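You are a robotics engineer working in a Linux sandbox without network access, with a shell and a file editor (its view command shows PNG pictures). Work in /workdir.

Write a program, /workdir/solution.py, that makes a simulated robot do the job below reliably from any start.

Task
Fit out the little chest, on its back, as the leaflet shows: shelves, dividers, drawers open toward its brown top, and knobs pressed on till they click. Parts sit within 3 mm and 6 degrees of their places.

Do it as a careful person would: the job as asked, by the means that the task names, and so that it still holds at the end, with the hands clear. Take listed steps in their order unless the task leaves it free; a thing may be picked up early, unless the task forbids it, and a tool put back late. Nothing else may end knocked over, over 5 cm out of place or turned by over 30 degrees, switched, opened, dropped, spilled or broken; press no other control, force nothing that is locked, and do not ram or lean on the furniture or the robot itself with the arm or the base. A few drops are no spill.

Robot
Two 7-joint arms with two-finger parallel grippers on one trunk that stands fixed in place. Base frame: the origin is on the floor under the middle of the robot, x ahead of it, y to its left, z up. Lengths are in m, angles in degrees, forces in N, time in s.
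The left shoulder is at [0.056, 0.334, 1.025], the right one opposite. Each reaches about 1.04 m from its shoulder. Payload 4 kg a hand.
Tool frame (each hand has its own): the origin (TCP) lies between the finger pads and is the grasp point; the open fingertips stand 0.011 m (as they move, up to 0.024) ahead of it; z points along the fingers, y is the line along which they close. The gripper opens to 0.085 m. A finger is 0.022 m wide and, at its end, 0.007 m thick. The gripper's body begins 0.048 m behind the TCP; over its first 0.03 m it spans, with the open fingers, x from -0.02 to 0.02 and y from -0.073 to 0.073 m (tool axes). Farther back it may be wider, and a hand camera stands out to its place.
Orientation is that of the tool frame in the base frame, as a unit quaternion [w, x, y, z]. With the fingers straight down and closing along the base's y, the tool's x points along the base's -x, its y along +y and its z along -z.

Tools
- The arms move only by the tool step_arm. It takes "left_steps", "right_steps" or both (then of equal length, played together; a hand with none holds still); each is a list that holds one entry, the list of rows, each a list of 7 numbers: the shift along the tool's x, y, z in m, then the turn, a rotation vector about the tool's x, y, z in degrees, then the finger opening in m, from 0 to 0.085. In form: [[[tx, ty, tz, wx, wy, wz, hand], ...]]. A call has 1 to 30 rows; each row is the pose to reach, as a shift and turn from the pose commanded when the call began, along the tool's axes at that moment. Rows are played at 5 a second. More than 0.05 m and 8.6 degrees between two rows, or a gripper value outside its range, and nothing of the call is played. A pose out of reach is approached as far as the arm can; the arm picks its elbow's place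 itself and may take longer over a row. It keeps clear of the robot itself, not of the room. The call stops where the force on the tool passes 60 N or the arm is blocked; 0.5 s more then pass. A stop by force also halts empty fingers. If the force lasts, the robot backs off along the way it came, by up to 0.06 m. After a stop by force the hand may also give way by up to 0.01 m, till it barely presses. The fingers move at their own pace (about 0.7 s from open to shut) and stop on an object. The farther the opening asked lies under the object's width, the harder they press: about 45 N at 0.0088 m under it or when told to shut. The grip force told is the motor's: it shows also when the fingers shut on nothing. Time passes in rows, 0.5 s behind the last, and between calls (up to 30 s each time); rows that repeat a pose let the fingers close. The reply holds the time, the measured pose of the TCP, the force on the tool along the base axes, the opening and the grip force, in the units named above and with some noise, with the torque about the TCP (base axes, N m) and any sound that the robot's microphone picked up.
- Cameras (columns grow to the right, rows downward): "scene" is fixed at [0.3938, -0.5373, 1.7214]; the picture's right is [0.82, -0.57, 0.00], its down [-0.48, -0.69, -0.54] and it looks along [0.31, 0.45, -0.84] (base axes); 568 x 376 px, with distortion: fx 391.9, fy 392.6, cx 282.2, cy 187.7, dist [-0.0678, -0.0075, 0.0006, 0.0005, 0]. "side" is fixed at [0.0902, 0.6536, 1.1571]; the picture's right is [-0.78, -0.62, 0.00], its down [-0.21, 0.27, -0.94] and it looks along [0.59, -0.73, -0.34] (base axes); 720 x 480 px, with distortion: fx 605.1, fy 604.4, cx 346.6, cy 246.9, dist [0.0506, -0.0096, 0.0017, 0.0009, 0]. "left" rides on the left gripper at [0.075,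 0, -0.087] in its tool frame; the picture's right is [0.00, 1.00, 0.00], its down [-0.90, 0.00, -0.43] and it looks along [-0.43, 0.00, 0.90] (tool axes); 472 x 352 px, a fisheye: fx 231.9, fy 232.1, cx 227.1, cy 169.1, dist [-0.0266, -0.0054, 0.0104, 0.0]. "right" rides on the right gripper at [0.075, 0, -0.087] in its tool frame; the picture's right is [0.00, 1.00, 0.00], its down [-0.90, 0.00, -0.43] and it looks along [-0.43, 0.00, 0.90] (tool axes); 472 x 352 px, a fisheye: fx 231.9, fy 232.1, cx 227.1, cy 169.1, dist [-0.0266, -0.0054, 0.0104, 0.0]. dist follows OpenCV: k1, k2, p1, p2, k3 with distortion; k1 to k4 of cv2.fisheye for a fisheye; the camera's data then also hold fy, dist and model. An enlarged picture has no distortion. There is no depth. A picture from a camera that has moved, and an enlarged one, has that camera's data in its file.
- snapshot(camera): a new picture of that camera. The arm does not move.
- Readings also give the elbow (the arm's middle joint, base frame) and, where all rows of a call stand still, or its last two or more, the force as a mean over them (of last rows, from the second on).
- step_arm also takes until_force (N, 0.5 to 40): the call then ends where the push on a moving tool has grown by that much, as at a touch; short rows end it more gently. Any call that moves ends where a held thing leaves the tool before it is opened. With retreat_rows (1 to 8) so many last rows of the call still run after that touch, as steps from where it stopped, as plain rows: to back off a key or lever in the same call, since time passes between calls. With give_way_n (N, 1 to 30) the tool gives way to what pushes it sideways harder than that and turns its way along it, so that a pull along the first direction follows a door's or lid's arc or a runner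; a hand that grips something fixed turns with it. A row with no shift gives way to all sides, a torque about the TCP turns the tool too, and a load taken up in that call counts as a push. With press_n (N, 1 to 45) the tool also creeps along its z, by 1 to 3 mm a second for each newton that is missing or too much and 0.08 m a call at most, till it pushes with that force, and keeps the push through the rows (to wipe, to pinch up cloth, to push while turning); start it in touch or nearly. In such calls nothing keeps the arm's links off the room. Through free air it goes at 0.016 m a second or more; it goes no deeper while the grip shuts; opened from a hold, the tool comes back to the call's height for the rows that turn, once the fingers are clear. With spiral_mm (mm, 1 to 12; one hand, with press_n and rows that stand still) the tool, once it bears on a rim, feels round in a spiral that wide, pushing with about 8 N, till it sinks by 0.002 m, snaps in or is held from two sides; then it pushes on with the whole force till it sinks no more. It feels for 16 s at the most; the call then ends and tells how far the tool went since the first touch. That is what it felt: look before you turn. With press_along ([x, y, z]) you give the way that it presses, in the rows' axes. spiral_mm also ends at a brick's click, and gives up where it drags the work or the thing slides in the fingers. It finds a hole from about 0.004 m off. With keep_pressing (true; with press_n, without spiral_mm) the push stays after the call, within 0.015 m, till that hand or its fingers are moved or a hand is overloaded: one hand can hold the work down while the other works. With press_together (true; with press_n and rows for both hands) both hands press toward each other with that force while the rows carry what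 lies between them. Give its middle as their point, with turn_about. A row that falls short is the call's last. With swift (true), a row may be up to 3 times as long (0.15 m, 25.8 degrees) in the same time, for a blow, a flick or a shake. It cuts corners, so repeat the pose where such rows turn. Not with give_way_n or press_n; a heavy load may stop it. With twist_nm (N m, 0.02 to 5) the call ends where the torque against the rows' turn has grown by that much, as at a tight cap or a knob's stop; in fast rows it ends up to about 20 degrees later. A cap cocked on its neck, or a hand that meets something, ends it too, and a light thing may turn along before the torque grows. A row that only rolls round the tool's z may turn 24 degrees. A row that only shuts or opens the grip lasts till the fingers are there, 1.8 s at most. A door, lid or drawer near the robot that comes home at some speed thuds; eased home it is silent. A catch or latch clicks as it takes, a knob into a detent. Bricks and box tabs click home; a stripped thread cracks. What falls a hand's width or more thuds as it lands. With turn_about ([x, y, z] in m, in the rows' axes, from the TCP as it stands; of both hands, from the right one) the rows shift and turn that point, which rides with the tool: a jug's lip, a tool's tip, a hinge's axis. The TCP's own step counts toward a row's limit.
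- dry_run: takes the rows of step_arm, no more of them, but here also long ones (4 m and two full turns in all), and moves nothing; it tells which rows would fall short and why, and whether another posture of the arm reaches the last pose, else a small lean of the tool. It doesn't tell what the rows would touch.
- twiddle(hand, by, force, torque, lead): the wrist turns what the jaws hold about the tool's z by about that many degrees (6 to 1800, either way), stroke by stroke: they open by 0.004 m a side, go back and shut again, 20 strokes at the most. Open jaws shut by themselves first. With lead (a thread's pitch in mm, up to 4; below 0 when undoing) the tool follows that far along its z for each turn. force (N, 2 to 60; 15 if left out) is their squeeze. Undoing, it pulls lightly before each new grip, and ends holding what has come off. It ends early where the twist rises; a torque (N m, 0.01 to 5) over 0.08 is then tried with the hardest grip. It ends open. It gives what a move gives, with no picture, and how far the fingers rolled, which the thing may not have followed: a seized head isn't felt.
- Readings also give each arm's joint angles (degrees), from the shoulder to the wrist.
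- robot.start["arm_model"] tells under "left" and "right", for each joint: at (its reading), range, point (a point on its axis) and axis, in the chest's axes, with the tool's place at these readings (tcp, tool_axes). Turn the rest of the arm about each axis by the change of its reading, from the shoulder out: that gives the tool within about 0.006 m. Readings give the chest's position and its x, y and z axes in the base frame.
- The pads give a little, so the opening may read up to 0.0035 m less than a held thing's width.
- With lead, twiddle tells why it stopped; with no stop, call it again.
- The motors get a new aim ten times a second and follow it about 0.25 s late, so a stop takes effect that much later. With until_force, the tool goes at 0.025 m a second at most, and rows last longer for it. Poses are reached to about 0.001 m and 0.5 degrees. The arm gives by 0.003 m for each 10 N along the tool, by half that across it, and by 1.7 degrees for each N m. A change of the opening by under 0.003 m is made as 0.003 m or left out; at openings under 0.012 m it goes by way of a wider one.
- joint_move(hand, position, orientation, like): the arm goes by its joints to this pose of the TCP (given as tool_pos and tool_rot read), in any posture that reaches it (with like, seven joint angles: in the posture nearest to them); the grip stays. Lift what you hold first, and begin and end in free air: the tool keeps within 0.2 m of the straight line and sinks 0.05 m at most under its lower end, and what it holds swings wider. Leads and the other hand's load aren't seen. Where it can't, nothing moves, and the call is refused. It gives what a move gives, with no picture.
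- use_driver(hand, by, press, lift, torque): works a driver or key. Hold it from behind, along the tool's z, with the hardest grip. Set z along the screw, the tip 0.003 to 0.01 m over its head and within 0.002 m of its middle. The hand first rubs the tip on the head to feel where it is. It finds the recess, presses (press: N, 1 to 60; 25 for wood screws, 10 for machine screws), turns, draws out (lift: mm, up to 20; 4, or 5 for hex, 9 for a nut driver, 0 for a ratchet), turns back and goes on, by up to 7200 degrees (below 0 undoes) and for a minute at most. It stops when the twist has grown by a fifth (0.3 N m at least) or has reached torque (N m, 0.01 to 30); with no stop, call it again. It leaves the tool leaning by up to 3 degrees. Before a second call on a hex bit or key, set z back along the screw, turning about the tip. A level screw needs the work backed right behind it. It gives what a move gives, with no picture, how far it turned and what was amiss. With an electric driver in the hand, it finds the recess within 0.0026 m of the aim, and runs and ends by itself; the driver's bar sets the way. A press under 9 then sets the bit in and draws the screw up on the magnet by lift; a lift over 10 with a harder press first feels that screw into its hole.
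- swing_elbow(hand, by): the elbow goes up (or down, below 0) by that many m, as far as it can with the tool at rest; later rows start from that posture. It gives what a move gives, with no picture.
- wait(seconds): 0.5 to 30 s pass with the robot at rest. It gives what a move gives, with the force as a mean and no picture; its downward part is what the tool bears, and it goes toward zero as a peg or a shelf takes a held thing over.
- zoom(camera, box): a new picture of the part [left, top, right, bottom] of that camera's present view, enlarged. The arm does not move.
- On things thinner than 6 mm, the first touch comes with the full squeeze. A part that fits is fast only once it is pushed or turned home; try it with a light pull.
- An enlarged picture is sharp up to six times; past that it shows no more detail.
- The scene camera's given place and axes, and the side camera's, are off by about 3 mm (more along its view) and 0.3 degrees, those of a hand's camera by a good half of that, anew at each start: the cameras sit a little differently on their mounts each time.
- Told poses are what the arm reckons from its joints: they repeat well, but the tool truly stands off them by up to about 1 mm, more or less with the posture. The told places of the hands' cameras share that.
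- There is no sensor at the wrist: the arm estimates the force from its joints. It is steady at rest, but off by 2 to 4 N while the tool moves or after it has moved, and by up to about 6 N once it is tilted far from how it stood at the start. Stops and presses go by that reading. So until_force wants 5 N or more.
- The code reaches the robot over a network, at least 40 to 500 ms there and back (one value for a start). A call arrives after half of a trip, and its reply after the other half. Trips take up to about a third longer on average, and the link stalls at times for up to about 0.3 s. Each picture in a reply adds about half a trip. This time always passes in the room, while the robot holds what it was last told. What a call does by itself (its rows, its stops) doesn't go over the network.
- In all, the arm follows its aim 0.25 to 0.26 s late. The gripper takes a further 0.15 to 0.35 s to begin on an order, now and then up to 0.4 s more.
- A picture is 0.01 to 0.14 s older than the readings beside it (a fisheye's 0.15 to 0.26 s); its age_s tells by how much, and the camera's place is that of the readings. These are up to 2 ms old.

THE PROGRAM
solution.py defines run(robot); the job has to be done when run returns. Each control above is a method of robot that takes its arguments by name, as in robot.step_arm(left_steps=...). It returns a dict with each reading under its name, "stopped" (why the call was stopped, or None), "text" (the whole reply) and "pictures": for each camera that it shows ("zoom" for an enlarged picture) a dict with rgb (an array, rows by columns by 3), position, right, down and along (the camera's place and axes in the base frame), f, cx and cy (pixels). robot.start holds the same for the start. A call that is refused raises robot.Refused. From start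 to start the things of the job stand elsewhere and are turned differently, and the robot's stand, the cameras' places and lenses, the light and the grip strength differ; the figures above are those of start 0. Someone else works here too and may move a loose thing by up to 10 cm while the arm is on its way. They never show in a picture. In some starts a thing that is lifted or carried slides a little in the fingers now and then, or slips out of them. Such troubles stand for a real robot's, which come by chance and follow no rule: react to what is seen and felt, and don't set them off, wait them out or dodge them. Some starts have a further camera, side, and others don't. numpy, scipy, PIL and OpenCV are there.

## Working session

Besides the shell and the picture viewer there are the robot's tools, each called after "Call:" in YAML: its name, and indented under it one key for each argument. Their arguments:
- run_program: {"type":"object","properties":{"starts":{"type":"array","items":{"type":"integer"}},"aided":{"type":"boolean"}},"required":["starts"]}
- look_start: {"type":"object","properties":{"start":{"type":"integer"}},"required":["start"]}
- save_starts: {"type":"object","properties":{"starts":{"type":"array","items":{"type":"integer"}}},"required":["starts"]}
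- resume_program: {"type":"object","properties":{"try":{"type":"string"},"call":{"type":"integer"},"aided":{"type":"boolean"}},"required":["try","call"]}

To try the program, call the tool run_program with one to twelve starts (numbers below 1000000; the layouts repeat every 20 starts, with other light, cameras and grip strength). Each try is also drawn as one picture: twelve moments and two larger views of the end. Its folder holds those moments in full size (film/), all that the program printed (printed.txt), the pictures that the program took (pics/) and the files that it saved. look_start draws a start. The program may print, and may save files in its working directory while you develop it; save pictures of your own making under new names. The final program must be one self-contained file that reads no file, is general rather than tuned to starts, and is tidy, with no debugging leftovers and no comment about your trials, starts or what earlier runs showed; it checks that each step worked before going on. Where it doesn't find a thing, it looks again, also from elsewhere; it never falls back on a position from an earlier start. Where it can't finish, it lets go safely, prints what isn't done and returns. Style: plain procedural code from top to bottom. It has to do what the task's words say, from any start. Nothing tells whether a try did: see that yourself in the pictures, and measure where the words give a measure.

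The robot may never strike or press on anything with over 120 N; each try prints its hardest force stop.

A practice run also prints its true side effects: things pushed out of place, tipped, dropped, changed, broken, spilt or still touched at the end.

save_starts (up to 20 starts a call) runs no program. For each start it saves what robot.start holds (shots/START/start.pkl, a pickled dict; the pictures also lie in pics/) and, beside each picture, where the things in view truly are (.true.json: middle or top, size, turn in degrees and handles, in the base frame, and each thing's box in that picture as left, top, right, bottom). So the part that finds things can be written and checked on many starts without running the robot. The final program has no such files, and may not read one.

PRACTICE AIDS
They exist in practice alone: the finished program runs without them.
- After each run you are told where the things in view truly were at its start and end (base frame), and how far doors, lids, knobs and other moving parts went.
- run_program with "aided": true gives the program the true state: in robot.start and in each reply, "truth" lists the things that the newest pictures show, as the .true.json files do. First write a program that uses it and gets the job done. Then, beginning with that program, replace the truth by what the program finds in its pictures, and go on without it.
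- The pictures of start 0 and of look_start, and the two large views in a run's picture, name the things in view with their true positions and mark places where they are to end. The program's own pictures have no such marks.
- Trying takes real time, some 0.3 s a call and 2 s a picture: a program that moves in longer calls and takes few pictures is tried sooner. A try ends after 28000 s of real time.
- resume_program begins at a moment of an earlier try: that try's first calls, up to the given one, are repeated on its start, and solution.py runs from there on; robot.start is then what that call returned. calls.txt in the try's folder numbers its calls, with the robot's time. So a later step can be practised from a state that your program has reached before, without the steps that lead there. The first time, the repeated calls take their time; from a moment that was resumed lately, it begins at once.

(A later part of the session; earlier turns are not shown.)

```bash
cd /workdir && ls && wc -l src/*.py && cat build.sh && cat src/a_head.py
```

```text
__pycache__
base0.py
base1.py
build.sh
dev.py
ed.py
exp_joint.py
fitchest.py
gl.py
htest.py
huestat.py
hunttest.py
kbias.py
kset.py
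ktest.py
kview.py
lg.py
mont.py
ov.py
pics
plantest.py
rack.py
room.py
runs
shots
sl.py
sol_v8.py
solution.py
src
src_v10
src_v8
src_v9
start0
t1.py
t2.py
t3.py
t4.py
tint.py
tint2.py
truth.py
v
vt.py
   544 src/a_head.py
   422 src/b_vision.py
   364 src/c_find.py
   216 src/d_plan.py
   464 src/e_work.py
    63 src/z_debug.py
  2073 total
#!/bin/bash
cd /workdir
if [ "$1" = final ]; then cat src/[a-y]_*.py | grep -v '#DBG$' > solution.py; else cat src/[a-z]_*.py > solution.py; fi
python3 -m py_compile solution.py && wc -l solution.py
"""Fit out the little chest as its leaflet shows: shelves, dividers, drawers, knobs.

Poses are 4 x 4 matrices in the base frame, lengths are in m, angles in degrees.
The chest's frame lies in the middle of its rim, x toward the brown top, z up.
A part's frame lies in its middle, z up as it sits in the chest; a drawer is open toward its +y.
"""
from functools import lru_cache
from itertools import product
from types import SimpleNamespace

import cv2
import numpy as np
from scipy.optimize import least_squares
from scipy.spatial.transform import Rotation

X, Y, Z = np.eye(3)
HANDS = ("left", "right")

# The arms and hands.
UPPER_ARM, FOREARM, WRIST, STRETCH = 0.4208, 0.3144, 0.3095, 0.718
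FULL_OPEN = 0.085
DOWN = np.diag([-1.0, 1.0, -1.0])

# The chest (half sizes) and the surfaces under it, from its rim.
INNER, OUTER, GROOVE_END, GROOVE, DEPTH, SLOT = (0.0705, 0.081), (0.0815, 0.092), 0.086, 0.0034, 0.050, 0.006
MAT_Z, TABLE_Z = -0.0615, -0.0705
MAT = ((-0.162, -0.42), (0.17, 0.42))
BENCH = ((-0.19, -0.60), (0.35, 0.50))
NOMINAL_RIM, RACK, ROOM_WALL = 0.83, 0.010, -0.615

# The parts, and the leaflet's steps: kind, colour, size, place in the chest.
PLATE, WALL, PEG_RADIUS, PEG_HEIGHT = 0.0102, 0.004, 0.003, 0.008
HEAD_RADIUS, HEAD_HEIGHT, DOME, STEM_RADIUS = 0.009, 0.009, 0.0024, 0.0073
SHELF, DIVIDER, KNOB = (0.169, 0.006, 0.050), (0.042, 0.006, 0.056), (0.018, 0.018, 0.018)
RACKS = {"shelf": (0.197, 0.081, RACK), "divider": (0.060, 0.120, RACK)}
SHELF_PLACES = [(0.0245, 0.0), (-0.0245, 0.0)]
DIVIDER_PLACES = [(0.049, -0.028), (0.049, 0.028), (0.0, 0.0)]
DRAWER_DEPTH, DRAWER_HEIGHT, DRAWER_SEAT, KNOB_SEAT = 0.0415, 0.060, -0.0194, 0.0393
DRAWERS = [("red", 0.0485, (0.049, 0.056)), ("yellow", 0.0485, (0.049, 0.0)), ("blue", 0.0485, (0.049, -0.056)),
           ("green", 0.0765, (0.0, 0.042)), ("pink", 0.0765, (0.0, -0.042)), ("purple", 0.1587, (-0.049, 0.0))]

S = SimpleNamespace()


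# ---------------------------------------------------------------- geometry

def unit(v):
    return v / np.maximum(np.linalg.norm(v, axis=-1, keepdims=True), 1e-12)


def dot(a, b):
    return (a * b).sum(-1)


def turn(vector):
    """Rotation matrices for rotation vectors in degrees."""
    vector = np.asarray(vector, float)
    return Rotation.from_rotvec(vector.reshape(-1, 3), degrees=True).as_matrix().reshape(vector.shape + (3,))


def turn_of(R):
    """Rotation vectors in degrees for rotation matrices."""
    return Rotation.from_matrix(R.reshape(-1, 3, 3)).as_rotvec(degrees=True).reshape(R.shape[:-1])


def about(axis, angles):
    return turn(np.multiply.outer(angles, axis))


def frame(position=(0, 0, 0), R=np.eye(3)):
    position = np.asarray(position, float)
    T = np.zeros(np.broadcast_shapes(position.shape[:-1], R.shape[:-2]) + (4, 4))
    T[..., :3, :3], T[..., :3, 3], T[..., 3, 3] = R, position, 1
    return T


def inverse(T):
    R = np.swapaxes(T[..., :3, :3], -1, -2)
    return frame(-(R @ T[..., :3, 3:])[..., 0], R)


def carry(T, points):
    """Points given in the frame T, in the frame that T is given in."""
    return points @ np.swapaxes(T[..., :3, :3], -1, -2) + T[..., None, :3, 3]


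def shifted(T, by):
    return frame(T[..., :3, 3] + by, T[..., :3, :3])


def level(T):
    """The pose with the tilt taken out."""
    return frame(T[:3, 3], about(Z, np.degrees(np.arctan2(T[1, 0], T[0, 0]))))


def raised(T, by):
    return shifted(T, np.multiply.outer(by, Z))


def withdrawn(T, by):
    """Tool poses moved up as steeply as they can be without a shift along the fingers' closing."""
    return shifted(T, by * unit(Z - T[..., :3, 1] * T[..., 2:3, 1]))


def turned(T, vector, centre):
    R = turn(vector)
    return frame(centre + (R @ (T[..., :3, 3] - centre)[..., None])[..., 0], R @ T[..., :3, :3])


def apart(A, B):
    """Distance and angle between poses."""
    trace = (A[..., :3, :3] * B[..., :3, :3]).sum((-1, -2))
    return np.linalg.norm(A[..., :3, 3] - B[..., :3, 3], axis=-1), np.degrees(np.arccos(np.clip((trace - 1) / 2, -1, 1)))


def between(A, B, share):
    share = np.asarray(share, float)[..., None]
    R = turn(share * turn_of(B[:3, :3] @ A[:3, :3].T)) @ A[:3, :3]
    return frame(A[:3, 3] + share * (B[:3, 3] - A[:3, 3]), R)


def grid(*ranges):
    return np.stack(np.meshgrid(*ranges, indexing="ij"), -1).reshape(-1, len(ranges))


def box(low, high, T=np.eye(4)):
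    """A box as its pose and half sizes."""
    low, high = np.array(low, float), np.array(high, float)
    return T @ frame((low + high) / 2), np.abs(high - low) / 2


def skin(boxes, spacing, faces=1):
    """Points on the surface of boxes, or only on their edges, where two faces meet."""
    points = []
    for T, half in boxes:
        inside = grid(*[np.linspace(-h, h, int(np.ceil(2 * h / spacing)) + 1) for h in half])
        points.append(carry(T, inside[(np.abs(inside) > half - 1e-9).sum(1) >= faces]))
    return np.concatenate(points)


def gap(points, boxes, most=0.05):
    """The least distance of each cloud of points (..., n, 3) from the boxes, negative inside."""
    least = np.full(points.shape[:-2], most)
    if not points.size:
        return least
    low, high = points.min(-2), points.max(-2)
    for T, half in boxes:
        reach = np.abs(T[:3, :3]) @ half + most
        near = ((low < T[:3, 3] + reach) & (high > T[:3, 3] - reach)).all(-1)
        if near.any():
            out = np.abs((points[near] - T[:3, 3]) @ T[:3, :3]) - half
            distance = np.sqrt((np.maximum(out, 0) ** 2).sum(-1)) + np.minimum(out.max(-1), 0)
            least[near] = np.minimum(least[near], distance.min(-1))
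    return least


def free_share(eye, points, boxes, grow=0.0):
    """The share of the way from the eye to each point that lies before the first box."""
    share = np.ones(points.shape[:-1])
    for T, half in boxes:
        start, ray = (eye - T[:3, 3]) @ T[:3, :3], (points - eye) @ T[:3, :3]
        ray = np.where(np.abs(ray) < 1e-9, 1e-9, ray)
        a, b = (-half - grow - start) / ray, (half + grow - start) / ray
        enter, leave = np.minimum(a, b).max(-1), np.maximum(a, b).min(-1)
        share = np.where((enter < leave) & (enter > 0), np.minimum(share, enter), share)
    return share


def hidden(eye, points, boxes, grow=0.0):
    return free_share(eye, points, boxes, grow) < 0.99


# ---------------------------------------------------------------- what stands in the way

def fingertip(opening):
    """How far the fingertips stand ahead of the TCP."""
    return np.sqrt(0.05715 ** 2 - (opening / 2 - 0.0054) ** 2) - 0.0325


def finger_boxes(opening):
    tip, inner = fingertip(opening), opening / 2
    return [box((-0.011, side * inner, tip - 0.038), (0.011, side * (inner + thick), tip - short))
            for side in (-1, 1) for thick, short in ((0.0075, 0), (0.014, 0.014))]


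def body_boxes(opening):
    tip, inner = fingertip(opening), opening / 2
    boxes = [box((-0.02, -0.04, -0.08), (0.02, 0.04, -0.048)),
             box((-0.04, -0.042, -0.16), (0.04, 0.042, -0.08)),
             box((-0.057, -0.02, -0.122), (-0.04, 0.02, -0.082)),
             box((0.04, -0.047, -0.166), (0.08, 0.047, -0.136))]
    for side in (-1, 1):
        boxes.append(box((-0.02, side * (inner + 0.002), tip - 0.058), (0.02, side * min(inner + 0.033, 0.073), tip - 0.038)))
        boxes.append(box((-0.02, side * 0.005, -0.08), (0.02, side * min(inner + 0.058, 0.073), tip - 0.058)))
    return boxes


def hand_at(pose, opening):
    return [(pose @ T, half) for T, half in finger_boxes(opening) + body_boxes(opening)]


@lru_cache(None)
def hand_points(opening):
    """Points on the hand, its camera and the wrist, in the tool's frame."""
    camera = box((0.066, -0.016, -0.116), (0.099, 0.016, -0.08))
    wrist = box((-0.04, -0.04, -0.35), (0.04, 0.04, -0.19))
    return np.concatenate([skin(finger_boxes(opening), 0.012), skin(body_boxes(opening) + [camera], 0.04),
                           skin([wrist], 0.08)])


def chest_boxes(T):
    """The chest's walls, back, brown top and feet, and the battens that hold it."""
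    boxes = [box((-OUTER[0], -OUTER[1], MAT_Z), (OUTER[0], OUTER[1], -DEPTH), T),
             box((OUTER[0], -0.098, MAT_Z), (OUTER[0] + 0.007, 0.098, 0.002), T),
             box((-0.096, -0.052, MAT_Z), (0.102, 0.052, MAT_Z + 0.012), T),
             box((-0.05, -0.106, MAT_Z), (0.05, 0.106, MAT_Z + 0.012), T)]
    for side in (-1, 1):
        boxes.append(box((side * INNER[0], -OUTER[1], MAT_Z), (side * OUTER[0], OUTER[1], 0), T))
        boxes.append(box((-OUTER[0], side * INNER[1], MAT_Z), (OUTER[0], side * OUTER[1], 0), T))
        boxes.append(box((-0.104, side * 0.06, MAT_Z), (-OUTER[0], side * 0.084, -0.004), T))
    return boxes


def ground_boxes():
    return [box(MAT[0] + (TABLE_Z,), MAT[1] + (MAT_Z,), S.bench), box((-0.18, -0.62, -0.2), (0.6, 1.0, TABLE_Z), S.bench)]


def room_boxes():
    """The leaflet, the oven, the crockery and the wall round the bench."""
    easel = S.bench @ frame((0.183, 0, TABLE_Z), about(Y, 33))
    return [box((0, -0.12, 0), (0.15, 0.345, 0.32), easel),
            box((0.33, -0.48, TABLE_Z), (0.7, -0.11, 0.19), S.bench),
            box((0.23, 0.335, TABLE_Z), (0.7, 0.9, 0.03), S.bench),
            box((-1.0, -0.9, -0.8), (1.0, ROOM_WALL, 1.0), S.bench)]


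def part_boxes(part, pose):
    boxes = [(pose, part.half)]
    if part.kind == "knob":
        boxes = [(pose @ frame(R=R), part.half * (1, 0.42, 1)) for R in about(Z, np.arange(0, 180, 45))]
    if part.kind == "drawer":
        top = part.half[2]
        boxes.append(box((-PEG_RADIUS, -PEG_RADIUS, top), (PEG_RADIUS, PEG_RADIUS, top + PEG_HEIGHT), pose))
    return boxes


def rack_boxes():
    return [(rack.pose, rack.half) for rack in S.racks.values()]


def loose_boxes(but=None):
    held = [load.part for load in S.load.values() if load]
    return [b for part in S.parts if part.pose is not None and part is not but and not any(part is h for h in held)
            for b in part_boxes(part, part.pose)]


def obstacles(but=None):
    """Everything that stands on the bench, without the bench itself."""
    if S.chest is None:
        return []
    return chest_boxes(S.chest) + room_boxes() + rack_boxes() + loose_boxes(but)


# ---------------------------------------------------------------- the arms

def posture(hand, T):
    """The arm's stretch and angles at tool poses, with the elbow up."""
    arm = T[..., :3, 3] - WRIST * T[..., :3, 2] - S.shoulder[hand]
    stretch = np.linalg.norm(arm, axis=-1)
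    elbow = np.arccos(np.clip((stretch ** 2 - UPPER_ARM ** 2 - FOREARM ** 2) / (2 * UPPER_ARM * FOREARM), -1, 1))
    pitch = np.arccos(arm[..., 2] / stretch) - np.arctan2(FOREARM * np.sin(elbow), UPPER_ARM + FOREARM * np.cos(elbow))
    ahead = unit(arm * (1, 1, 0))
    forearm, across = ahead * np.sin(pitch + elbow)[..., None] + Z * np.cos(pitch + elbow)[..., None], np.cross(Z, ahead)
    x, y, z = np.moveaxis(T[..., :3, :3], -1, 0)
    twist, bend = np.arctan2(dot(across, z), dot(np.cross(across, forearm), z)), np.arccos(np.clip(dot(forearm, z), -1, 1))
    roll = np.arctan2(dot(forearm, y), dot(forearm, x))
    angles = np.degrees(np.stack([np.arctan2(arm[..., 1], arm[..., 0]), pitch, 0 * pitch, elbow, twist, bend, -roll], -1))
    return SimpleNamespace(stretch=stretch, angles=angles, twist=angles[..., 4], bend=angles[..., 5], roll=np.degrees(roll),
                           elbow_y=S.shoulder[hand][1] + UPPER_ARM * np.sin(pitch) * ahead[..., 1])


def swept(hand, start, goal):
    """The tool's poses while the joints go evenly from one pose to another."""
    first, last = posture(hand, np.array([start, goal])).angles
    poses = frame(S.shoulder[hand])
    for angles, axis, length in zip(np.linspace(first, last, 25).T, (Z, Y, Z, Y, Z, Y, Z), (0, UPPER_ARM, 0, FOREARM, 0, WRIST, 0)):
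        poses = poses @ frame(R=about(axis, angles)) @ frame(length * Z)
    return poses @ frame(R=about(Z, 180))


def strain(hand, T):
    """How awkward tool poses are for the arm; infinite where it can't take them."""
    arm = posture(hand, T)
    lean = np.degrees(np.arccos(np.clip(-T[..., 2, 2], -1, 1)))
    wall = ROOM_WALL + (0 if S.bench is None else S.bench[1, 3])
    possible = ((arm.stretch > 0.3) & (arm.stretch < STRETCH) & (arm.bend > 22) & (arm.bend < 111) & (arm.elbow_y > wall + 0.09)
                & (np.abs(arm.twist) < 100) & (np.abs(arm.roll) < 152) & (lean < 72))
    cost = (lean / 35) ** 2 + 0.3 * (arm.roll / 150) ** 2 + (arm.roll / 150) ** 4 + np.maximum(arm.stretch - 0.69, 0) * 20 + np.maximum(40 - arm.bend, 0) / 20
    return np.where(possible, cost, np.inf)


def within_reach(hand, poses):
    """The poses, with the tool leaning outward where the arm is too short for them."""
    for _ in range(4):
        excess = np.maximum(posture(hand, poses).stretch - STRETCH - 0.002, 0)
        axis = unit(np.cross(poses[..., :3, 2], poses[..., :3, 3] - S.shoulder[hand]))
        poses = turned(poses, axis * np.degrees(excess / WRIST)[..., None], poses[..., :3, 3])
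    return poses


def tool(hand):
    w, x, y, z = S.reading[hand + "_tool_rot"]
    return frame(S.arm_error[hand] + S.reading[hand + "_tool_pos"], Rotation.from_quat([x, y, z, w]).as_matrix())


def straight(start, goal, step=0.04, swing=7.5):
    distance, angle = apart(start, goal)
    count = int(max(distance / step, angle / swing)) + 1
    return list(between(start, goal, np.arange(1, count + 1) / count))


def along(poses):
    """Rows that lead through the poses."""
    return [row for start, goal in zip(poses, poses[1:]) for row in straight(start, goal)]


def heed(reply):
    """Keep a move's readings, after the fingers have shut if a load slipped out; True if the move was stopped."""
    S.clicked |= any(sound in reply["text"] for sound in ("snap", "click"))
    S.reading = S.robot.wait(seconds=1) if "left the tool" in (reply["stopped"] or "") else reply
    log_reply(reply)  #DBG
    return bool(reply["stopped"])


def play(hand, poses, opening=None, touching=False, **options):
    """Move the tool through the poses; False if the arm was stopped on the way."""
    if opening is not None:
        S.opening[hand] = float(np.clip(opening, 0, FULL_OPEN))
    for first in range(0, len(poses), 30):
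        steps = inverse(S.aim[hand]) @ np.array(poses[first:first + 30])
        rows = np.c_[steps[:, :3, 3], turn_of(steps[:, :3, :3]), np.full(len(steps), S.opening[hand])]
        stopped = heed(S.robot.step_arm(**{hand + "_steps": [rows.tolist()]}, **options))
        aim = poses[first:first + 30][-1]
        if not stopped and not touching and apart(aim, tool(hand))[0] > 0.0013:
            S.reading = S.robot.wait(seconds=0.5)
            CALLS[0] += 1  #DBG
        distance, angle = apart(aim, tool(hand))
        log_move(hand, aim, len(rows), touching, options)  #DBG
        if stopped:
            S.aim[hand] = tool(hand)
            return False
        if touching:
            S.aim[hand] = aim
        else:
            S.aim[hand] = between(aim, tool(hand), 0.35 if distance < 0.0016 and angle < 0.8 else 1.0)
            if distance > 0.01 or angle > 5:
                return False
    return True


def move(hand, goal, opening=None, step=0.04, rest=0, **options):
    """Move the tool in a straight line and stay there for some rows."""
    return play(hand, straight(S.aim[hand], goal, step) + [goal] * rest, opening, **options)


def grip(hand, opening, touching=True):
    """Set the fingers' opening and tell the width that they reached."""
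    play(hand, [S.aim[hand]], opening, touching)
    return S.reading[hand + "_grip_width"]


def route(hand, goal, opening):
    """Poses over the tool and over the goal, just high enough for the swing between them to clear everything."""
    start, load = S.aim[hand], S.load[hand]
    points = hand_points(opening)
    if load:
        points = np.concatenate([points, carry(load.hold, skin([(np.eye(4), load.part.half)], 0.02))])
    boxes = obstacles() + (ground_boxes() if S.chest is not None else [])
    best = -np.inf, None
    for height in min(start[2, 3], goal[2, 3]) + np.arange(0, 0.22, 0.015):
        ends = within_reach(hand, np.array([raised(pose, max(height - pose[2, 3], 0)) for pose in (start, goal)]))
        room = gap(carry(swept(hand, *ends), points), boxes).min()
        if room > best[0] + 0.002:
            best = room, ends
        if room > 0.02:
            break
    return best[1]


def swing(hand, goal):
    """Go to a pose by the joints, with the elbow up; False if the arm didn't get there."""
    x, y, z, w = Rotation.from_matrix(goal[:3, :3]).as_quat()
    like = posture(hand, goal).angles * ((-1, 1, 1, 1, 1, 1, 1) if hand == "left" else (1, 1, -1, 1, -1, 1, -1))
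    try:
        stopped = heed(S.robot.joint_move(hand=hand, position=(goal[:3, 3] - S.arm_error[hand]).tolist(), orientation=[w, x, y, z], like=like.tolist()))
    except S.robot.Refused:
        log("REFUSED", sys.exc_info()[1])  #DBG
        return play(hand, along(swept(hand, S.aim[hand], goal)))
    log_move(hand, goal, 0, False, {"joint": 1})  #DBG
    S.aim[hand] = tool(hand) if stopped else goal
    return not stopped


def cross(hand, goal, opening, rest=1):
    """Take the tool up, across and down to a pose; False if it didn't get there."""
    start = S.aim[hand]
    first, last = route(hand, goal, max(opening, S.opening[hand]))
    if (first[2, 3] > start[2, 3] or opening != S.opening[hand]) and not play(hand, straight(start, first), opening):
        return False
    return swing(hand, last) and move(hand, goal, rest=rest)


def other(hand):
    return HANDS[hand == "left"]


def side_of(hand):
    return 1 if hand == "left" else -1


def rest_pose(hand):
    """Where a hand is out of the other's way all over the bench."""
    return frame((0.33, side_of(hand) * 0.4, 0.97), about(Z, side_of(hand) * -60) @ DOWN)


def watch_pose(hand):
    """Where a hand's camera sees, between its open fingers, what the other hand does at the chest."""
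    place = S.chest[:3, 3] + (-0.17, side_of(hand) * 0.31, 0.18)
    sight = unit(S.chest[:3, 3] + 0.03 * Z - place)
    y = unit(np.cross(Z, sight))
    z = about(y, 40) @ sight
    return frame(place, np.c_[np.cross(y, z), y, z])


def stand_by(hand, station):
    if apart(S.aim[hand], station)[0] > 0.02:
        cross(hand, station, FULL_OPEN, 0)


def make_room(hand, goal):
    """Send the other arm to its own side if it is near the way."""
    side = -side_of(hand)
    own, theirs = (side * np.r_[poses[:, 1, 3], poses[:, 1, 3] - WRIST * poses[:, 1, 2]]
                   for poses in (np.array([S.aim[hand], goal]), S.aim[other(hand)][None]))
    if theirs.min() - own.max() < 0.23:
        near = S.chest is not None and own.max() < side * S.chest[1, 3] + 0.08
        stand_by(other(hand), (watch_pose if near else rest_pose)(other(hand)))


def travel(hand, goal, opening=None):
    """Take the tool to a pose in free air, with the other arm out of the way; False if it didn't get there."""
    make_room(hand, goal)
    for _ in range(2):
        if cross(hand, goal, S.opening[hand] if opening is None else opening):
            return True
        if S.load[hand] and not holding(hand):
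            break
    return False


def holding(hand):
    """Whether the fingers still have their load between them."""
    return S.load[hand] is not None and S.reading[hand + "_grip_width"] > 0.002


def wake(robot):
    S.robot, S.reading = robot, robot.start
    S.arm_error = {hand: np.zeros(3) for hand in HANDS}
    S.aim = {hand: tool(hand) for hand in HANDS}
    S.opening = {hand: FULL_OPEN for hand in HANDS}
    S.load = {hand: None for hand in HANDS}
    trunk = np.array(robot.start["chest position"])
    S.shoulder = {hand: trunk + robot.start["arm_model"][hand]["point"][1] for hand in HANDS}
    S.lens = {hand: robot.start["pictures"][hand] for hand in HANDS}
    S.mount = {hand: inverse(tool(hand)) @ told_camera(S.lens[hand]) for hand in HANDS}
    S.mount_error = {hand: np.eye(4) for hand in HANDS}
    S.gain = {hand: np.ones(3) for hand in HANDS}
    S.chest, S.bench, S.parts, S.racks, S.clicked, S.rounds = None, None, [], {}, False, 0


# ---------------------------------------------------------------- taking pictures

def told_camera(picture):
    u, _, v = np.linalg.svd(np.array([picture["right"], picture["down"], picture["along"]]).T)
    return frame(picture["position"], u @ v)


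def picture(hand, points):
    """An enlarged picture from a hand's camera that takes in the points."""
    lens = S.lens[hand]
    local = carry(inverse(tool(hand) @ S.mount[hand]), np.asarray(points))
    radius = np.maximum(np.hypot(local[:, 0], local[:, 1]), 1e-9)
    pixels = local[:, :2] * (lens["f"] * np.arctan2(radius, local[:, 2]) / radius)[:, None] + (lens["cx"], lens["cy"])
    rows, columns = lens["rgb"].shape[:2]
    limit = 0.72 * lens["f"]
    least, most = (max(lens["cx"] - limit, 0), 0), (min(lens["cx"] + limit, columns - 1), min(lens["cy"] + 0.62 * lens["f"], rows - 1))
    low = np.clip(pixels.min(0), least, np.subtract(most, 60))
    high = np.clip(pixels.max(0), low + 60, most)
    shot = S.robot.zoom(camera=hand, box=[int(v) for v in (*low, *high)])["pictures"]["zoom"]
    view = SimpleNamespace(hand=hand, rgb=np.asarray(shot["rgb"]), told=told_camera(shot), f=shot["f"],
                           centre=np.array([shot["cx"], shot["cy"]]), opening=S.reading[hand + "_grip_width"],
                           fix=np.eye(4), maps={})
    view.known_edges, view.known_faces = np.zeros((2, *view.rgb.shape[:2]), np.float32)
    log_view(view)  #DBG
    return view


def ball(centre, radius):
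    return np.asarray(centre) + radius * unit(grid(*[(-1.0, 0.0, 1.0)] * 3))


def lookout(hands, point, distance, toward, roll):
    """A hand and its pose from which the camera sees the point from about one of the directions given."""
    angles = grid(np.arange(0, 360, 15), np.arange(-40, 61, 10), (-30, -15, 0, 15, 30))
    R = about(Z, angles[:, 0]) @ DOWN @ about(X, angles[:, 2]) @ about(Y, angles[:, 1])
    boxes = obstacles() + (ground_boxes() if S.chest is not None else [])
    best = None
    for hand in hands:
        sight = R @ S.mount[hand][:3, :3] @ unit(np.array([0, -0.25, 1]))
        poses = frame(point - distance * sight - R @ S.mount[hand][:3, 3], R)
        wrist = posture(hand, poses).roll
        effort = np.maximum(np.abs(wrist - posture(hand, S.aim[hand]).roll) / 200, apart(poses, S.aim[hand])[0])
        askew = np.degrees(np.arccos(np.clip(-sight @ unit(np.atleast_2d(toward)).T, -1, 1))).min(1)
        cost = 0.3 * strain(hand, poses) + 1.5 * effort + (askew / 14) ** 2
        if roll is not None:
            cost += ((wrist - roll) / 25) ** 2
        order = np.argsort(cost)[:120]
        eyes = (poses[order] @ S.mount[hand])[:, :3, 3]
        walls = [b for b in boxes if gap(point[None], [b]) > 0.025]
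        cost = cost[order] + 4 * np.array([hidden(eye, point, walls) for eye in eyes])
        cost[gap(carry(poses[order], hand_points(FULL_OPEN)), boxes) < 0.025] = np.inf
        if np.isfinite(cost.min()) and (best is None or cost.min() < best[0]):
            best = cost.min(), hand, poses[order[cost.argmin()]]
    return best and best[1:]


def look(hands, point, radius, distance, toward=Z, roll=None):
    """Go and take a picture of the point's surroundings; None if no hand can."""
    for scale in (1.0, 1.3, 1.7):
        found = lookout([hand for hand in hands if not S.load[hand]], point, distance * scale, toward, roll)
        if found:
            travel(*found, FULL_OPEN)
            return picture(found[0], ball(point, radius))
    return None
```

```bash
cd /workdir && cat src/b_vision.py
```

```text
# ---------------------------------------------------------------- how things look

# Middle hue, spread of hue, least and most saturation.
HUES = {"red": (2, 11, 0.3, 1), "yellow": (50, 11, 0.6, 1), "green": (126, 22, 0.26, 1), "blue": (222, 18, 0.17, 1),
        "purple": (271, 22, 0.17, 1), "pink": (333, 17, 0.14, 1), "wood": (33, 16, 0.24, 0.68)}
CREAM, BEVEL = np.array([1.04, 1.0, 0.915]), 0.0005


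def line(start, end, first, second, radius=0.0, crease=True):
    """Samples of an edge between faces with the normals given: point, direction, normals, rounding, whether it is a crease."""
    start, end = np.array(start, float), np.array(end, float)
    length = np.linalg.norm(end - start)
    share = np.linspace(0.0012 / length, 1 - 0.0012 / length, max(int(length / 0.0022), 2))[:, None]
    return [np.r_[point, (end - start) / length, first, second, radius, crease] for point in start + share * (end - start)]


def box_edges(low, high):
    edges, middle, half = [], (low + high) / 2, (high - low) / 2
    for k in range(3):
        along, a, b = np.roll(np.eye(3), -k, 0)
        for first, second in ((a, b), (a, -b), (-a, b), (-a, -b)):
            edges += line(middle + (first + second - along) * half, middle + (first + second + along) * half, first, second, BEVEL)
    return edges


def drum_edges(radius, low, high, ends, bevel=0.0002):
    """The outline of an upright cylinder, with the rims of the ends named."""
    edges = []
    for R in about(Z, np.arange(0, 360, 90)):
        corner = R @ (X + Y) * radius
        edges += line(corner + low * Z, corner + high * Z, R @ X, R @ Y, radius, False)
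    for R in about(Z, np.linspace(0, 360, int(12 + 3000 * radius), endpoint=False)):
        edges += [np.r_[R @ X * radius + (high if end > 0 else low) * Z, R @ Y, R @ X, end * Z, bevel, True] for end in ends]
    return edges


def box_faces(low, high, colour, spacing=0.007, weight=1.0):
    """Samples of a box's faces: point, normal and area, with the colour's name."""
    low, high = np.array(low, float), np.array(high, float)
    counts = np.ceil((high - low) / spacing).astype(int)
    middles = [a + (b - a) * (np.arange(n) + 0.5) / n for a, b, n in zip(low, high, counts)]
    faces = []
    for k in range(3):
        for side, level in ((-1, low[k]), (1, high[k])):
            points = grid(*[[level] if i == k else middles[i] for i in range(3)])
            area = np.prod(np.delete(high - low, k)) / len(points) * weight
            faces += [(np.r_[point, side * np.eye(3)[k], area], colour) for point in points]
    return faces


def shape(edges, faces, boxes):
    """A thing's looks, with the samples shuffled so that any part of them is spread all over it."""
    order = np.random.default_rng(0).permutation
    edges, faces = order(np.array(edges)), [faces[i] for i in order(len(faces))]
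    patches = np.array([face for face, _ in faces])
    names, colours = np.unique([colour for _, colour in faces], return_inverse=True)
    return SimpleNamespace(edge=edges[:, :3], along=edges[:, 3:6], first=edges[:, 6:9], second=edges[:, 9:12],
                           radius=edges[:, 12:13], crease=edges[:, 13] > 0, face=patches[:, :3], normal=patches[:, 3:6],
                           area=patches[:, 6] / patches[:, 6].sum(), names=names, colour=colours, boxes=boxes)


def chest_shape():
    edges, faces = [], []
    rows = [-INNER[0]] + [x + side * GROOVE for x, _ in sorted(SHELF_PLACES) for side in (-1, 1)] + [INNER[0]]
    edges += line((-OUTER[0], -OUTER[1], 0), (-OUTER[0], OUTER[1], 0), Z, -X)
    for side in (-1, 1):
        edges += line((side * INNER[0], -INNER[1], 0), (side * INNER[0], INNER[1], 0), Z, -side * X)
        edges += line((-OUTER[0], side * OUTER[1], 0), (OUTER[0], side * OUTER[1], 0), Z, side * Y)
        for k, (a, b) in enumerate(zip(rows, rows[1:])):
            y = side * (GROOVE_END if k % 2 else INNER[1])
            edges += line((a, y, 0), (b, y, 0), Z, -side * Y)
        for k, x in enumerate(rows[1:-1]):
            edges += line((x, side * INNER[1], 0), (x, side * GROOVE_END, 0), Z, -X if k % 2 else X)
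        for x, y in DIVIDER_PLACES:
            edges += line((x - 0.021, y + side * GROOVE, -DEPTH), (x + 0.021, y + side * GROOVE, -DEPTH), Z, -side * Y)
        faces += box_faces((side * 0.076 - 0.004, -0.09, -0.01), (side * 0.076 + 0.004, 0.09, 0), "white", 0.01)
        faces += box_faces((-0.07, side * 0.0865 - 0.004, -0.01), (0.07, side * 0.0865 + 0.004, 0), "white", 0.01)
    faces += box_faces((0.083, -0.095, -0.01), (0.087, 0.095, 0.002), "wood", 0.01, 4)
    return shape(edges, [face for face in faces if face[0][5] > 0], [])


def board_shape(half, racked):
    """A board; one in its rack is sunk in it, lit on top and shaded on its sides."""
    low = racked * RACK * Z - half
    faces = box_faces(low, half, "shaded" if racked else "wood", 0.008)
    if racked:
        faces = [face for face in faces if face[0][5] == 0] + [face for face in box_faces(low, half, "lit", 0.003, 5) if face[0][5] > 0]
    return shape(box_edges(low, half), faces, [(np.eye(4), half)])


def rack_shape(half, slots):
    """A rack, by the rims of its slots and its outer edges."""
    edges = box_edges(-half, half)
    for T, size in slots:
        for along, out in ((X, Y), (X, -Y), (Y, X), (Y, -X)):
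            edges += line(T[:3, 3] + (out + Z - along) * size, T[:3, 3] + (out + Z + along) * size, Z, -out)
    return shape(edges, box_faces(-half, half, "wood", 0.05), [])


def drawer_shape(half, colour):
    w, d, h = half
    joint = h - PLATE
    edges = box_edges(-half, half) + drum_edges(PEG_RADIUS, h, h + PEG_HEIGHT, (1,), 0.0012)
    for side in (-1, 1):
        edges += line((-w, side * d, joint), (w, side * d, joint), side * Y, side * Y)
        edges += line((side * w, -d, joint), (side * w, d, joint), side * X, side * X)
        edges += line((side * (w - WALL), d, WALL - h), (side * (w - WALL), d, joint), Y, Y)
    edges += line((WALL - w, d, WALL - h), (w - WALL, d, WALL - h), Y, Y)
    faces = [face for face in box_faces((-w, -d, joint), half, colour, 0.006, 2.5) if face[0][5] >= 0]
    faces += [face for face in box_faces(-half, (w, d, joint), "wood", 0.01) if face[0][5] <= 0]
    return shape(edges, faces, [(np.eye(4), half)])


def knob_shape():
    top = KNOB[2] / 2
    neck = top - HEAD_HEIGHT
    edges = drum_edges(HEAD_RADIUS, neck, top - DOME, (-1, 1)) + drum_edges(STEM_RADIUS, -top, neck, (-1,))
    edges += [np.r_[R @ X * PEG_RADIUS - top * Z, R @ Y, -Z, -Z, 0, True] for R in about(Z, np.arange(0, 360, 24))]
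    outline = np.array([(0.0045, -top), (0.0067, -top), (0.0067, neck), (0.0084, neck), (0.0084, top - DOME), (0.0055, top - 0.001), (0, top)])
    faces = []
    for R, (start, end) in product(about(Z, np.arange(0, 360, 30)), zip(outline, outline[1:])):
        for radius, height in start + np.outer((0.2, 0.8), end - start):
            out, up = unit(end - start)[::-1] * (1, -1)
            faces.append((np.r_[R @ (radius, 0, height), R @ (out, 0, up), radius * np.linalg.norm(end - start)], "white"))
    boxes = [box((-0.96 * radius, -0.26 * radius, low), (0.96 * radius, 0.26 * radius, high), frame(R=R))
             for radius, low, high in ((HEAD_RADIUS, neck, top - DOME), (STEM_RADIUS, -top, neck), (0.006, 0, top - 0.001))
             for R in about(Z, np.arange(0, 180, 30))]
    return shape(edges, faces, boxes)


# ---------------------------------------------------------------- reading pictures

def camera(view):
    return view.fix @ shifted(view.told, S.arm_error[view.hand]) @ S.mount_error[view.hand]


def hand_boxes(view):
    return hand_at(view.fix @ shifted(view.told, S.arm_error[view.hand]) @ inverse(S.mount[view.hand]), view.opening)


def covered(view, boxes, height, grow=0.0):
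    """1 for the pixels that meet one of the boxes on their way down to that height, 0 for the others."""
    rows, columns = view.rgb.shape[:2]
    pixels, T = grid(np.arange(2, rows, 4), np.arange(2, columns, 4))[:, ::-1], camera(view)
    rays = np.c_[(pixels - view.centre) / view.f, np.ones(len(pixels))] @ T[:3, :3].T
    ends = T[:3, 3] + rays * ((T[2, 3] - height) / np.maximum(-rays[:, 2], 0.05))[:, None]
    return cv2.resize(np.float32(hidden(T[:3, 3], ends, boxes, grow)).reshape(-1, len(range(2, columns, 4))), (columns, rows))


def unhidden(view):
    """1 for the pixels that the hand and the room's things leave free, 0 for the others."""
    if "free" not in view.maps:
        room = [] if S.bench is None else room_boxes()
        view.maps["free"] = 1 - np.maximum(covered(view, hand_boxes(view), 0, 0.001), covered(view, room, NOMINAL_RIM))
    return view.maps["free"]


def discount(view, boxes, lines, distance):
    """Have a picture's edges not count at points on known lines, and its plain colours count little on known boxes."""
    T = camera(view)
    row, column, inside = pixel_index(view, carry(inverse(T), lines[~hidden(T[:3, 3], lines, boxes, -0.001)]))
    view.known_edges[row[inside], column[inside]] = 1
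    view.known_edges = cv2.dilate(view.known_edges, np.ones((2 * round(0.001 * view.f / distance) + 1,) * 2))
    view.known_faces, view.maps = covered(view, boxes, 0), {}


def balance(view):
    """Take the colour cast of a hand's camera from a picture of the cream chest on its green mat."""
    pixels = shades(view).reshape(-1, 3)
    pixels = pixels[(pixels.max(1) < 250) & (pixels.max(1) > 60) & (pixels.min(1) > 0.7 * pixels.max(1))]
    if len(pixels) > 1000:
        tints = pixels / pixels[:, 1:2]
        cream = np.median(tints[np.argsort(-tints.sum(1))[len(tints) // 25:len(tints) // 5]], 0)
        gain = np.clip(CREAM / cream, 0.88, 1.12)
        S.gain[view.hand] = gain / gain.min()


def paint(view, colour):
    """1 for the pixels of a colour, -1 for others, 0 where glare or the hand hides it."""
    if colour not in view.maps:
        rgb = np.float32(np.minimum(shades(view) * S.gain[view.hand] / 255, 1))
        hue, saturation, value = cv2.split(cv2.cvtColor(rgb, cv2.COLOR_RGB2HSV))
        greenish = (rgb[..., 1] - (rgb[..., 0] + rgb[..., 2]) / 2) / (value + 0.01)
        white = (saturation < 0.21) & (greenish < 0.042) & (value > 0.3)
        if colour == "white":
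            found = np.where(white, 1, -1)
        elif colour in ("lit", "shaded"):
            wood = np.float32(paint(view, "wood") > 0)
            around = [cv2.GaussianBlur(image, (0, 0), 0.05 * view.f) + 1e-6 for image in (wood * value, wood)]
            light = np.tanh(7 * (value * around[1] / around[0] - 1))
            found = np.where(wood > 0, light if colour == "lit" else -light, -1)
        else:
            middle, spread, least, most = HUES[colour]
            least = np.where(value > 0.78, min(least, 0.2), least)
            match = (np.abs((hue - middle + 180) % 360 - 180) < spread) & (saturation > least) & (saturation <= most)
            found = np.where(match & (value > 0.06), 1, np.where(white & (colour != "wood"), 0.4, -1))
        if colour in ("white", "wood"):
            found = np.minimum(found, 1 - 0.7 * view.known_faces)
        view.maps[colour] = np.float32(found) * unhidden(view)
    return view.maps[colour]


def shades(view):
    """The picture without its finest grain."""
    if "shades" not in view.maps:
        view.maps["shades"] = cv2.GaussianBlur(np.float32(view.rgb), (0, 0), 0.7)
    return view.maps["shades"]


def ridges(view, blur):
    """The edges of the picture as vectors of twice their angle, spread over so many pixels."""
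    level = int(np.clip(np.round(2 * np.log2(max(blur, 1))), 0, 8))
    if level not in view.maps:
        across, down = (cv2.Sobel(np.log(shades(view) + 40), -1, k, 1 - k, scale=0.125) for k in (1, 0))
        xx, yy, xy = (across * across).mean(2), (down * down).mean(2), (across * down).mean(2)
        power = xx + yy
        scale = unhidden(view) * (1 - view.known_edges) / (cv2.dilate(power, np.ones((3, 3))) + 0.02 ** 2)
        sigma = 2 ** (level / 2)
        spread = cv2.GaussianBlur(np.dstack([(xx - yy) * scale, 2 * xy * scale]), (0, 0), sigma)
        view.maps[level] = np.tanh(spread * (0.5 + sigma))
    return view.maps[level]


def pixel_index(view, local):
    """Rows and columns of points given in the camera's frame, and whether they lie in the picture."""
    pixels = np.rint(local[..., :2] / np.maximum(local[..., 2:], 0.01) * view.f + view.centre).astype(int)
    inside = np.clip(pixels, 0, np.array(view.rgb.shape[1::-1]) - 1)
    return inside[..., 1], inside[..., 0], (inside == pixels).all(-1)


def likeness(looks, poses, views, blur, most=300):
    """How well a thing at each of the poses agrees with the pictures' colours and edges."""
    total, count = np.zeros((2, len(poses)))
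    creases = np.flatnonzero(looks.crease)[:most]
    edge, along, first, second = (a[creases] for a in (looks.edge, looks.along, looks.first, looks.second))
    face, normal, area, colour = (a[:most] for a in (looks.face, looks.normal, looks.area, looks.colour))
    for view in views:
        row, column, inside = pixel_index(view, carry(inverse(camera(view)), poses[:, :3, 3]))
        if len(views) > 1 and not inside.any():
            continue
        count += inside * unhidden(view)[row, column]
        paints = np.array([paint(view, name) for name in looks.names])
        distance = np.linalg.norm(poses[:, :3, 3].mean(0) - camera(view)[:3, 3])
        directions = ridges(view, blur * view.f / distance)
        for start in range(0, len(poses), 500):
            T = inverse(camera(view)) @ poses[start:start + 500]
            eye = inverse(T)[:, :3, 3]
            local, way = carry(T, edge), along @ np.swapaxes(T[:, :3, :3], 1, 2)
            du, dv = (way[..., k] - local[..., k] / np.maximum(local[..., 2], 0.01) * way[..., 2] for k in (0, 1))
            row, column, inside = pixel_index(view, local)
            seen = inside & ((eye @ first.T > dot(edge, first)) | (eye @ second.T > dot(edge, second)))
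            found, length = directions[row, column], np.hypot(du, dv) + 1e-6
            sharp = (found[..., 0] * (dv * dv - du * du) - found[..., 1] * 2 * du * dv) / length ** 2
            row, column, inside = pixel_index(view, carry(T, face))
            facing = np.maximum(eye @ normal.T - dot(face, normal), 0) / np.linalg.norm(eye, axis=1)[:, None]
            total[start:start + 500] += (2 * (seen * np.minimum(length, 1) * (sharp - 0.1)).mean(1)
                                         + 2 * (inside * facing * paints[colour, row, column]) @ area / area.sum())
    return total / np.maximum(count, min(len(views), 2))


def edges_seen(looks, pose, view, reach, blockers):
    """For each visible sample of a thing's edges: its place, the way across it, how far off the picture has it, and a weight."""
    T = camera(view)
    eye = carry(inverse(pose), T[None, :3, 3])[0]
    sight = unit(eye - looks.edge + looks.radius * (looks.first + looks.second))
    a, b = dot(sight, looks.first)[:, None], dot(sight, looks.second)[:, None]
    bulge = np.where(a * b < 0, unit(np.abs(b) * looks.first + np.abs(a) * looks.second), unit(looks.first + looks.second))
    own = looks.edge + looks.radius * (bulge - looks.first - looks.second)
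    seen = (np.maximum(a, b)[:, 0] > 0.04) & (looks.crease | (a * b < 0)[:, 0])
    seen &= ~hidden(eye, own + 0.0006 * bulge + 0.001 * sight, looks.boxes)
    points, along = carry(pose, own[seen]), looks.along[seen] @ pose[:3, :3].T
    local = carry(inverse(T), points)
    pixels = local[:, :2] / np.maximum(local[:, 2:], 0.01) * view.f + view.centre
    across = np.cross(along, unit(points - T[:3, 3]))
    seen = ((pixels > 3) & (pixels < np.array(view.rgb.shape[1::-1]) - 4)).all(1) & (np.linalg.norm(across, axis=1) > 0.25)
    seen &= ~hidden(T[:3, 3], points, hand_boxes(view) + blockers, 0.0005) & (view.known_edges[pixel_index(view, local)[:2]] == 0)
    points, pixels, depth, across = points[seen], pixels[seen], local[seen, 2], unit(across[seen])
    if not len(points):
        return SimpleNamespace(points=points, across=across, offset=depth, weight=depth, pixel=depth, bloom=depth, pixels=pixels)
    slope = (across @ T[:3, :3])[:, :2]
    pixel = depth / view.f * np.linalg.norm(slope, axis=1)
    normal = unit(slope)
    span = max(reach / np.median(pixel), 1.5)
    steps = np.arange(-np.ceil(span) - 1, np.ceil(span) + 1.1, 0.5)
    profile = 0
    for aside in (-2, -1, 0, 1, 2):
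        probe = np.float32((pixels + aside * normal[:, ::-1] * (1, -1))[:, None] + steps[:, None] * normal[:, None])
        profile = profile + cv2.remap(shades(view), probe[..., 0], probe[..., 1], cv2.INTER_CUBIC, borderMode=cv2.BORDER_REPLICATE) / 5
    rise = np.sqrt(((profile[:, 2:] - profile[:, :-2]) ** 2).mean(2))
    before, here, after = rise[:, :-2], rise[:, 1:-1], rise[:, 2:]
    offsets = steps[2:-2] + 0.25 * np.clip((before - after) / np.minimum(before - 2 * here + after, -1e-9), -1, 1)
    contrast = here / (profile[:, 2:-2].mean(2) + 40)
    contrast *= (here >= before) & (here > after) & (contrast > 0.009)
    rows, best = np.arange(len(points)), (contrast / (contrast + 0.05) * np.exp(-0.7 * (offsets / span) ** 2)).argmax(1)
    burnt = np.clip((profile - 235) / 18, 0, 1).mean(2)
    bloom = burnt[rows, np.maximum(best - 3, 0)] - burnt[rows, np.minimum(best + 7, len(steps) - 1)]
    contrast = contrast[rows, best]
    return SimpleNamespace(points=points, across=across, offset=offsets[rows, best] * pixel, pixel=pixel, bloom=bloom * pixel,
                           weight=contrast ** 2 / (contrast ** 2 + 0.018 ** 2), pixels=pixels)


def levers(found, T):
    """How a small shift and turn along the axes of the frame T move the edges across themselves."""
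    across = found.across @ T[:3, :3]
    return np.c_[across, np.radians(np.cross(carry(inverse(T), found.points), across))]


def nudge(step):
    return frame(step[..., :3], turn(step[..., 3:]))


def difference(A, B):
    """The shift and turn from A to B along the axes of A."""
    T = inverse(A) @ B
    return np.concatenate([T[..., :3, 3], turn_of(T[..., :3, :3])], -1)


def gathered(found, *names):
    return [np.concatenate([getattr(f, name) for f in found]) for name in names]


def solve(lever, found, prior, spread, reach):
    """The step that puts the edges where the pictures have them; stray edges count little."""
    offset, weight, pixel, bloom = gathered(found, "offset", "weight", "pixel", "bloom")
    lever, prior, spread = np.c_[lever, bloom], np.r_[prior, 0.3], np.r_[spread, 0.3]
    noise = np.hypot(0.0003, 0.8 * pixel)
    step = np.zeros(len(spread))
    for width in reach * np.array([2, 1, 0.7, 0.5, 0.4]):
        trust = weight / noise ** 2 / (1 + ((offset - lever @ step) / np.maximum(width, 0.5 * noise)) ** 2)
        step = np.linalg.solve((lever.T * trust) @ lever + np.diag(spread ** -2.0), (lever.T * trust) @ offset + prior / spread ** 2)
    log_solve(step, offset - lever @ step, weight, pixel)  #DBG
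    return step[:-1]


def support(found):
    """The share of the edges in sight that the pictures bear out."""
    offset, weight, pixel, bloom = gathered(found, "offset", "weight", "pixel", "bloom")
    return (weight * np.exp(-((offset - 0.4 * bloom) / np.hypot(0.0005, pixel)) ** 2)).sum() / (len(offset) + 5)


def fit(looks, pose, views, spread, blockers=(), expected=None, reaches=(0.002, 0.0012, 0.0008, 0.0006)):
    """A thing's pose from its edges, held near the expected one by the spread, and the edges' support."""
    expected = pose if expected is None else expected
    for reach in reaches:
        found = [edges_seen(looks, pose, view, reach, list(blockers)) for view in views]
        lever = np.concatenate([levers(f, pose) for f in found])
        pose = pose @ nudge(solve(lever, found, difference(pose, expected), np.array(spread), reach))
    return pose, support([edges_seen(looks, pose, view, reaches[-1], list(blockers)) for view in views])


def polish(looks, pose, views, spread, blockers, expected=None):
    """Like fit, but with further starts round the best pose for as long as the edges' support is weak."""
    expected = pose if expected is None else expected
    random = np.random.default_rng(3)
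    best = fit(looks, pose, views, spread, blockers, expected)
    for _ in range(16):
        if best[1] > 0.8:
            break
        start = best[0] @ nudge(0.5 * random.normal(size=6) * spread)
        best = max(best, fit(looks, start, views, spread, blockers, expected, (0.005, 0.003, 0.002, 0.001, 0.0006)), key=lambda found: found[1])
    return best


def home_in(looks, pose, views, spread, rounds=(0.003, 0.002, 0.0013, 0.001)):
    """The likeliest pose near a given one, by ever closer samples."""
    random = np.random.default_rng(1)
    middle, width = np.zeros(6), np.array(spread, float)
    for blur in rounds:
        steps = np.r_[[middle], middle + random.normal(size=(160, 6)) * width]
        merit = likeness(looks, pose @ nudge(steps), views, blur, 160) - 0.004 * ((steps / spread) ** 2).sum(1)
        best = steps[np.argsort(-merit)[:10]]
        middle, width = best[:5].mean(0), 0.6 * best.std(0) + 0.25 * width
    return pose @ nudge(middle)


def distinct(poses, merit, count, distance=0.008, angle=25):
    """The best few of the poses that differ from each other."""
    kept = []
    poses = poses[np.argsort(-merit)]
    while len(poses) and len(kept) < count:
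        kept.append(poses[0])
        far, turned_by = apart(poses, poses[0])
        poses = poses[(far > distance) | (turned_by > angle)]
    return kept


def sift(looks, poses, views, blur, allowed, count, distance):
    """The few likeliest of very many poses, among those that are allowed."""
    for most, kept in ((25, 3000), (80, 400)):
        if len(poses) > kept:
            poses = poses[np.argsort(-likeness(looks, poses, views, blur, most))[:kept]]
        if allowed:
            poses = poses[allowed(poses)]
    return distinct(poses, likeness(looks, poses, views, blur), count, distance) if len(poses) else []


def triangulate(points, views):
    """Those of the points at which three pictures agree on an edge, and the edges' directions."""
    normals, middle = np.zeros((len(points), 0, 3)), points.mean(0)
    for view in views:
        T = camera(view)
        local = carry(inverse(T), points)
        row, column, inside = pixel_index(view, local)
        ridge = ridges(view, 0.0007 * view.f / np.linalg.norm(middle - T[:3, 3]))[row, column]
        kept = inside & (np.linalg.norm(ridge, axis=1) > 0.3)
        angle = np.arctan2(ridge[kept, 1], ridge[kept, 0]) / 2
        normal = unit(np.cross(np.c_[-np.sin(angle), np.cos(angle), 0 * angle], local[kept])) @ T[:3, :3].T
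        points, normals = points[kept], np.concatenate([normals[kept], normal[:, None]], 1)
    _, spread, axes = np.linalg.svd(normals)
    kept = (spread[:, 2] < 0.05) & (spread[:, 1] > 0.2)
    return points[kept], axes[kept, 2]


def coloured(points, views, colour, least=0.5):
    """In how many of the pictures each point has the colour."""
    count = np.zeros(points.shape[:-1])
    for view in views:
        row, column, inside = pixel_index(view, carry(inverse(camera(view)), points))
        count += inside & (paint(view, colour)[row, column] > least)
    return count
```

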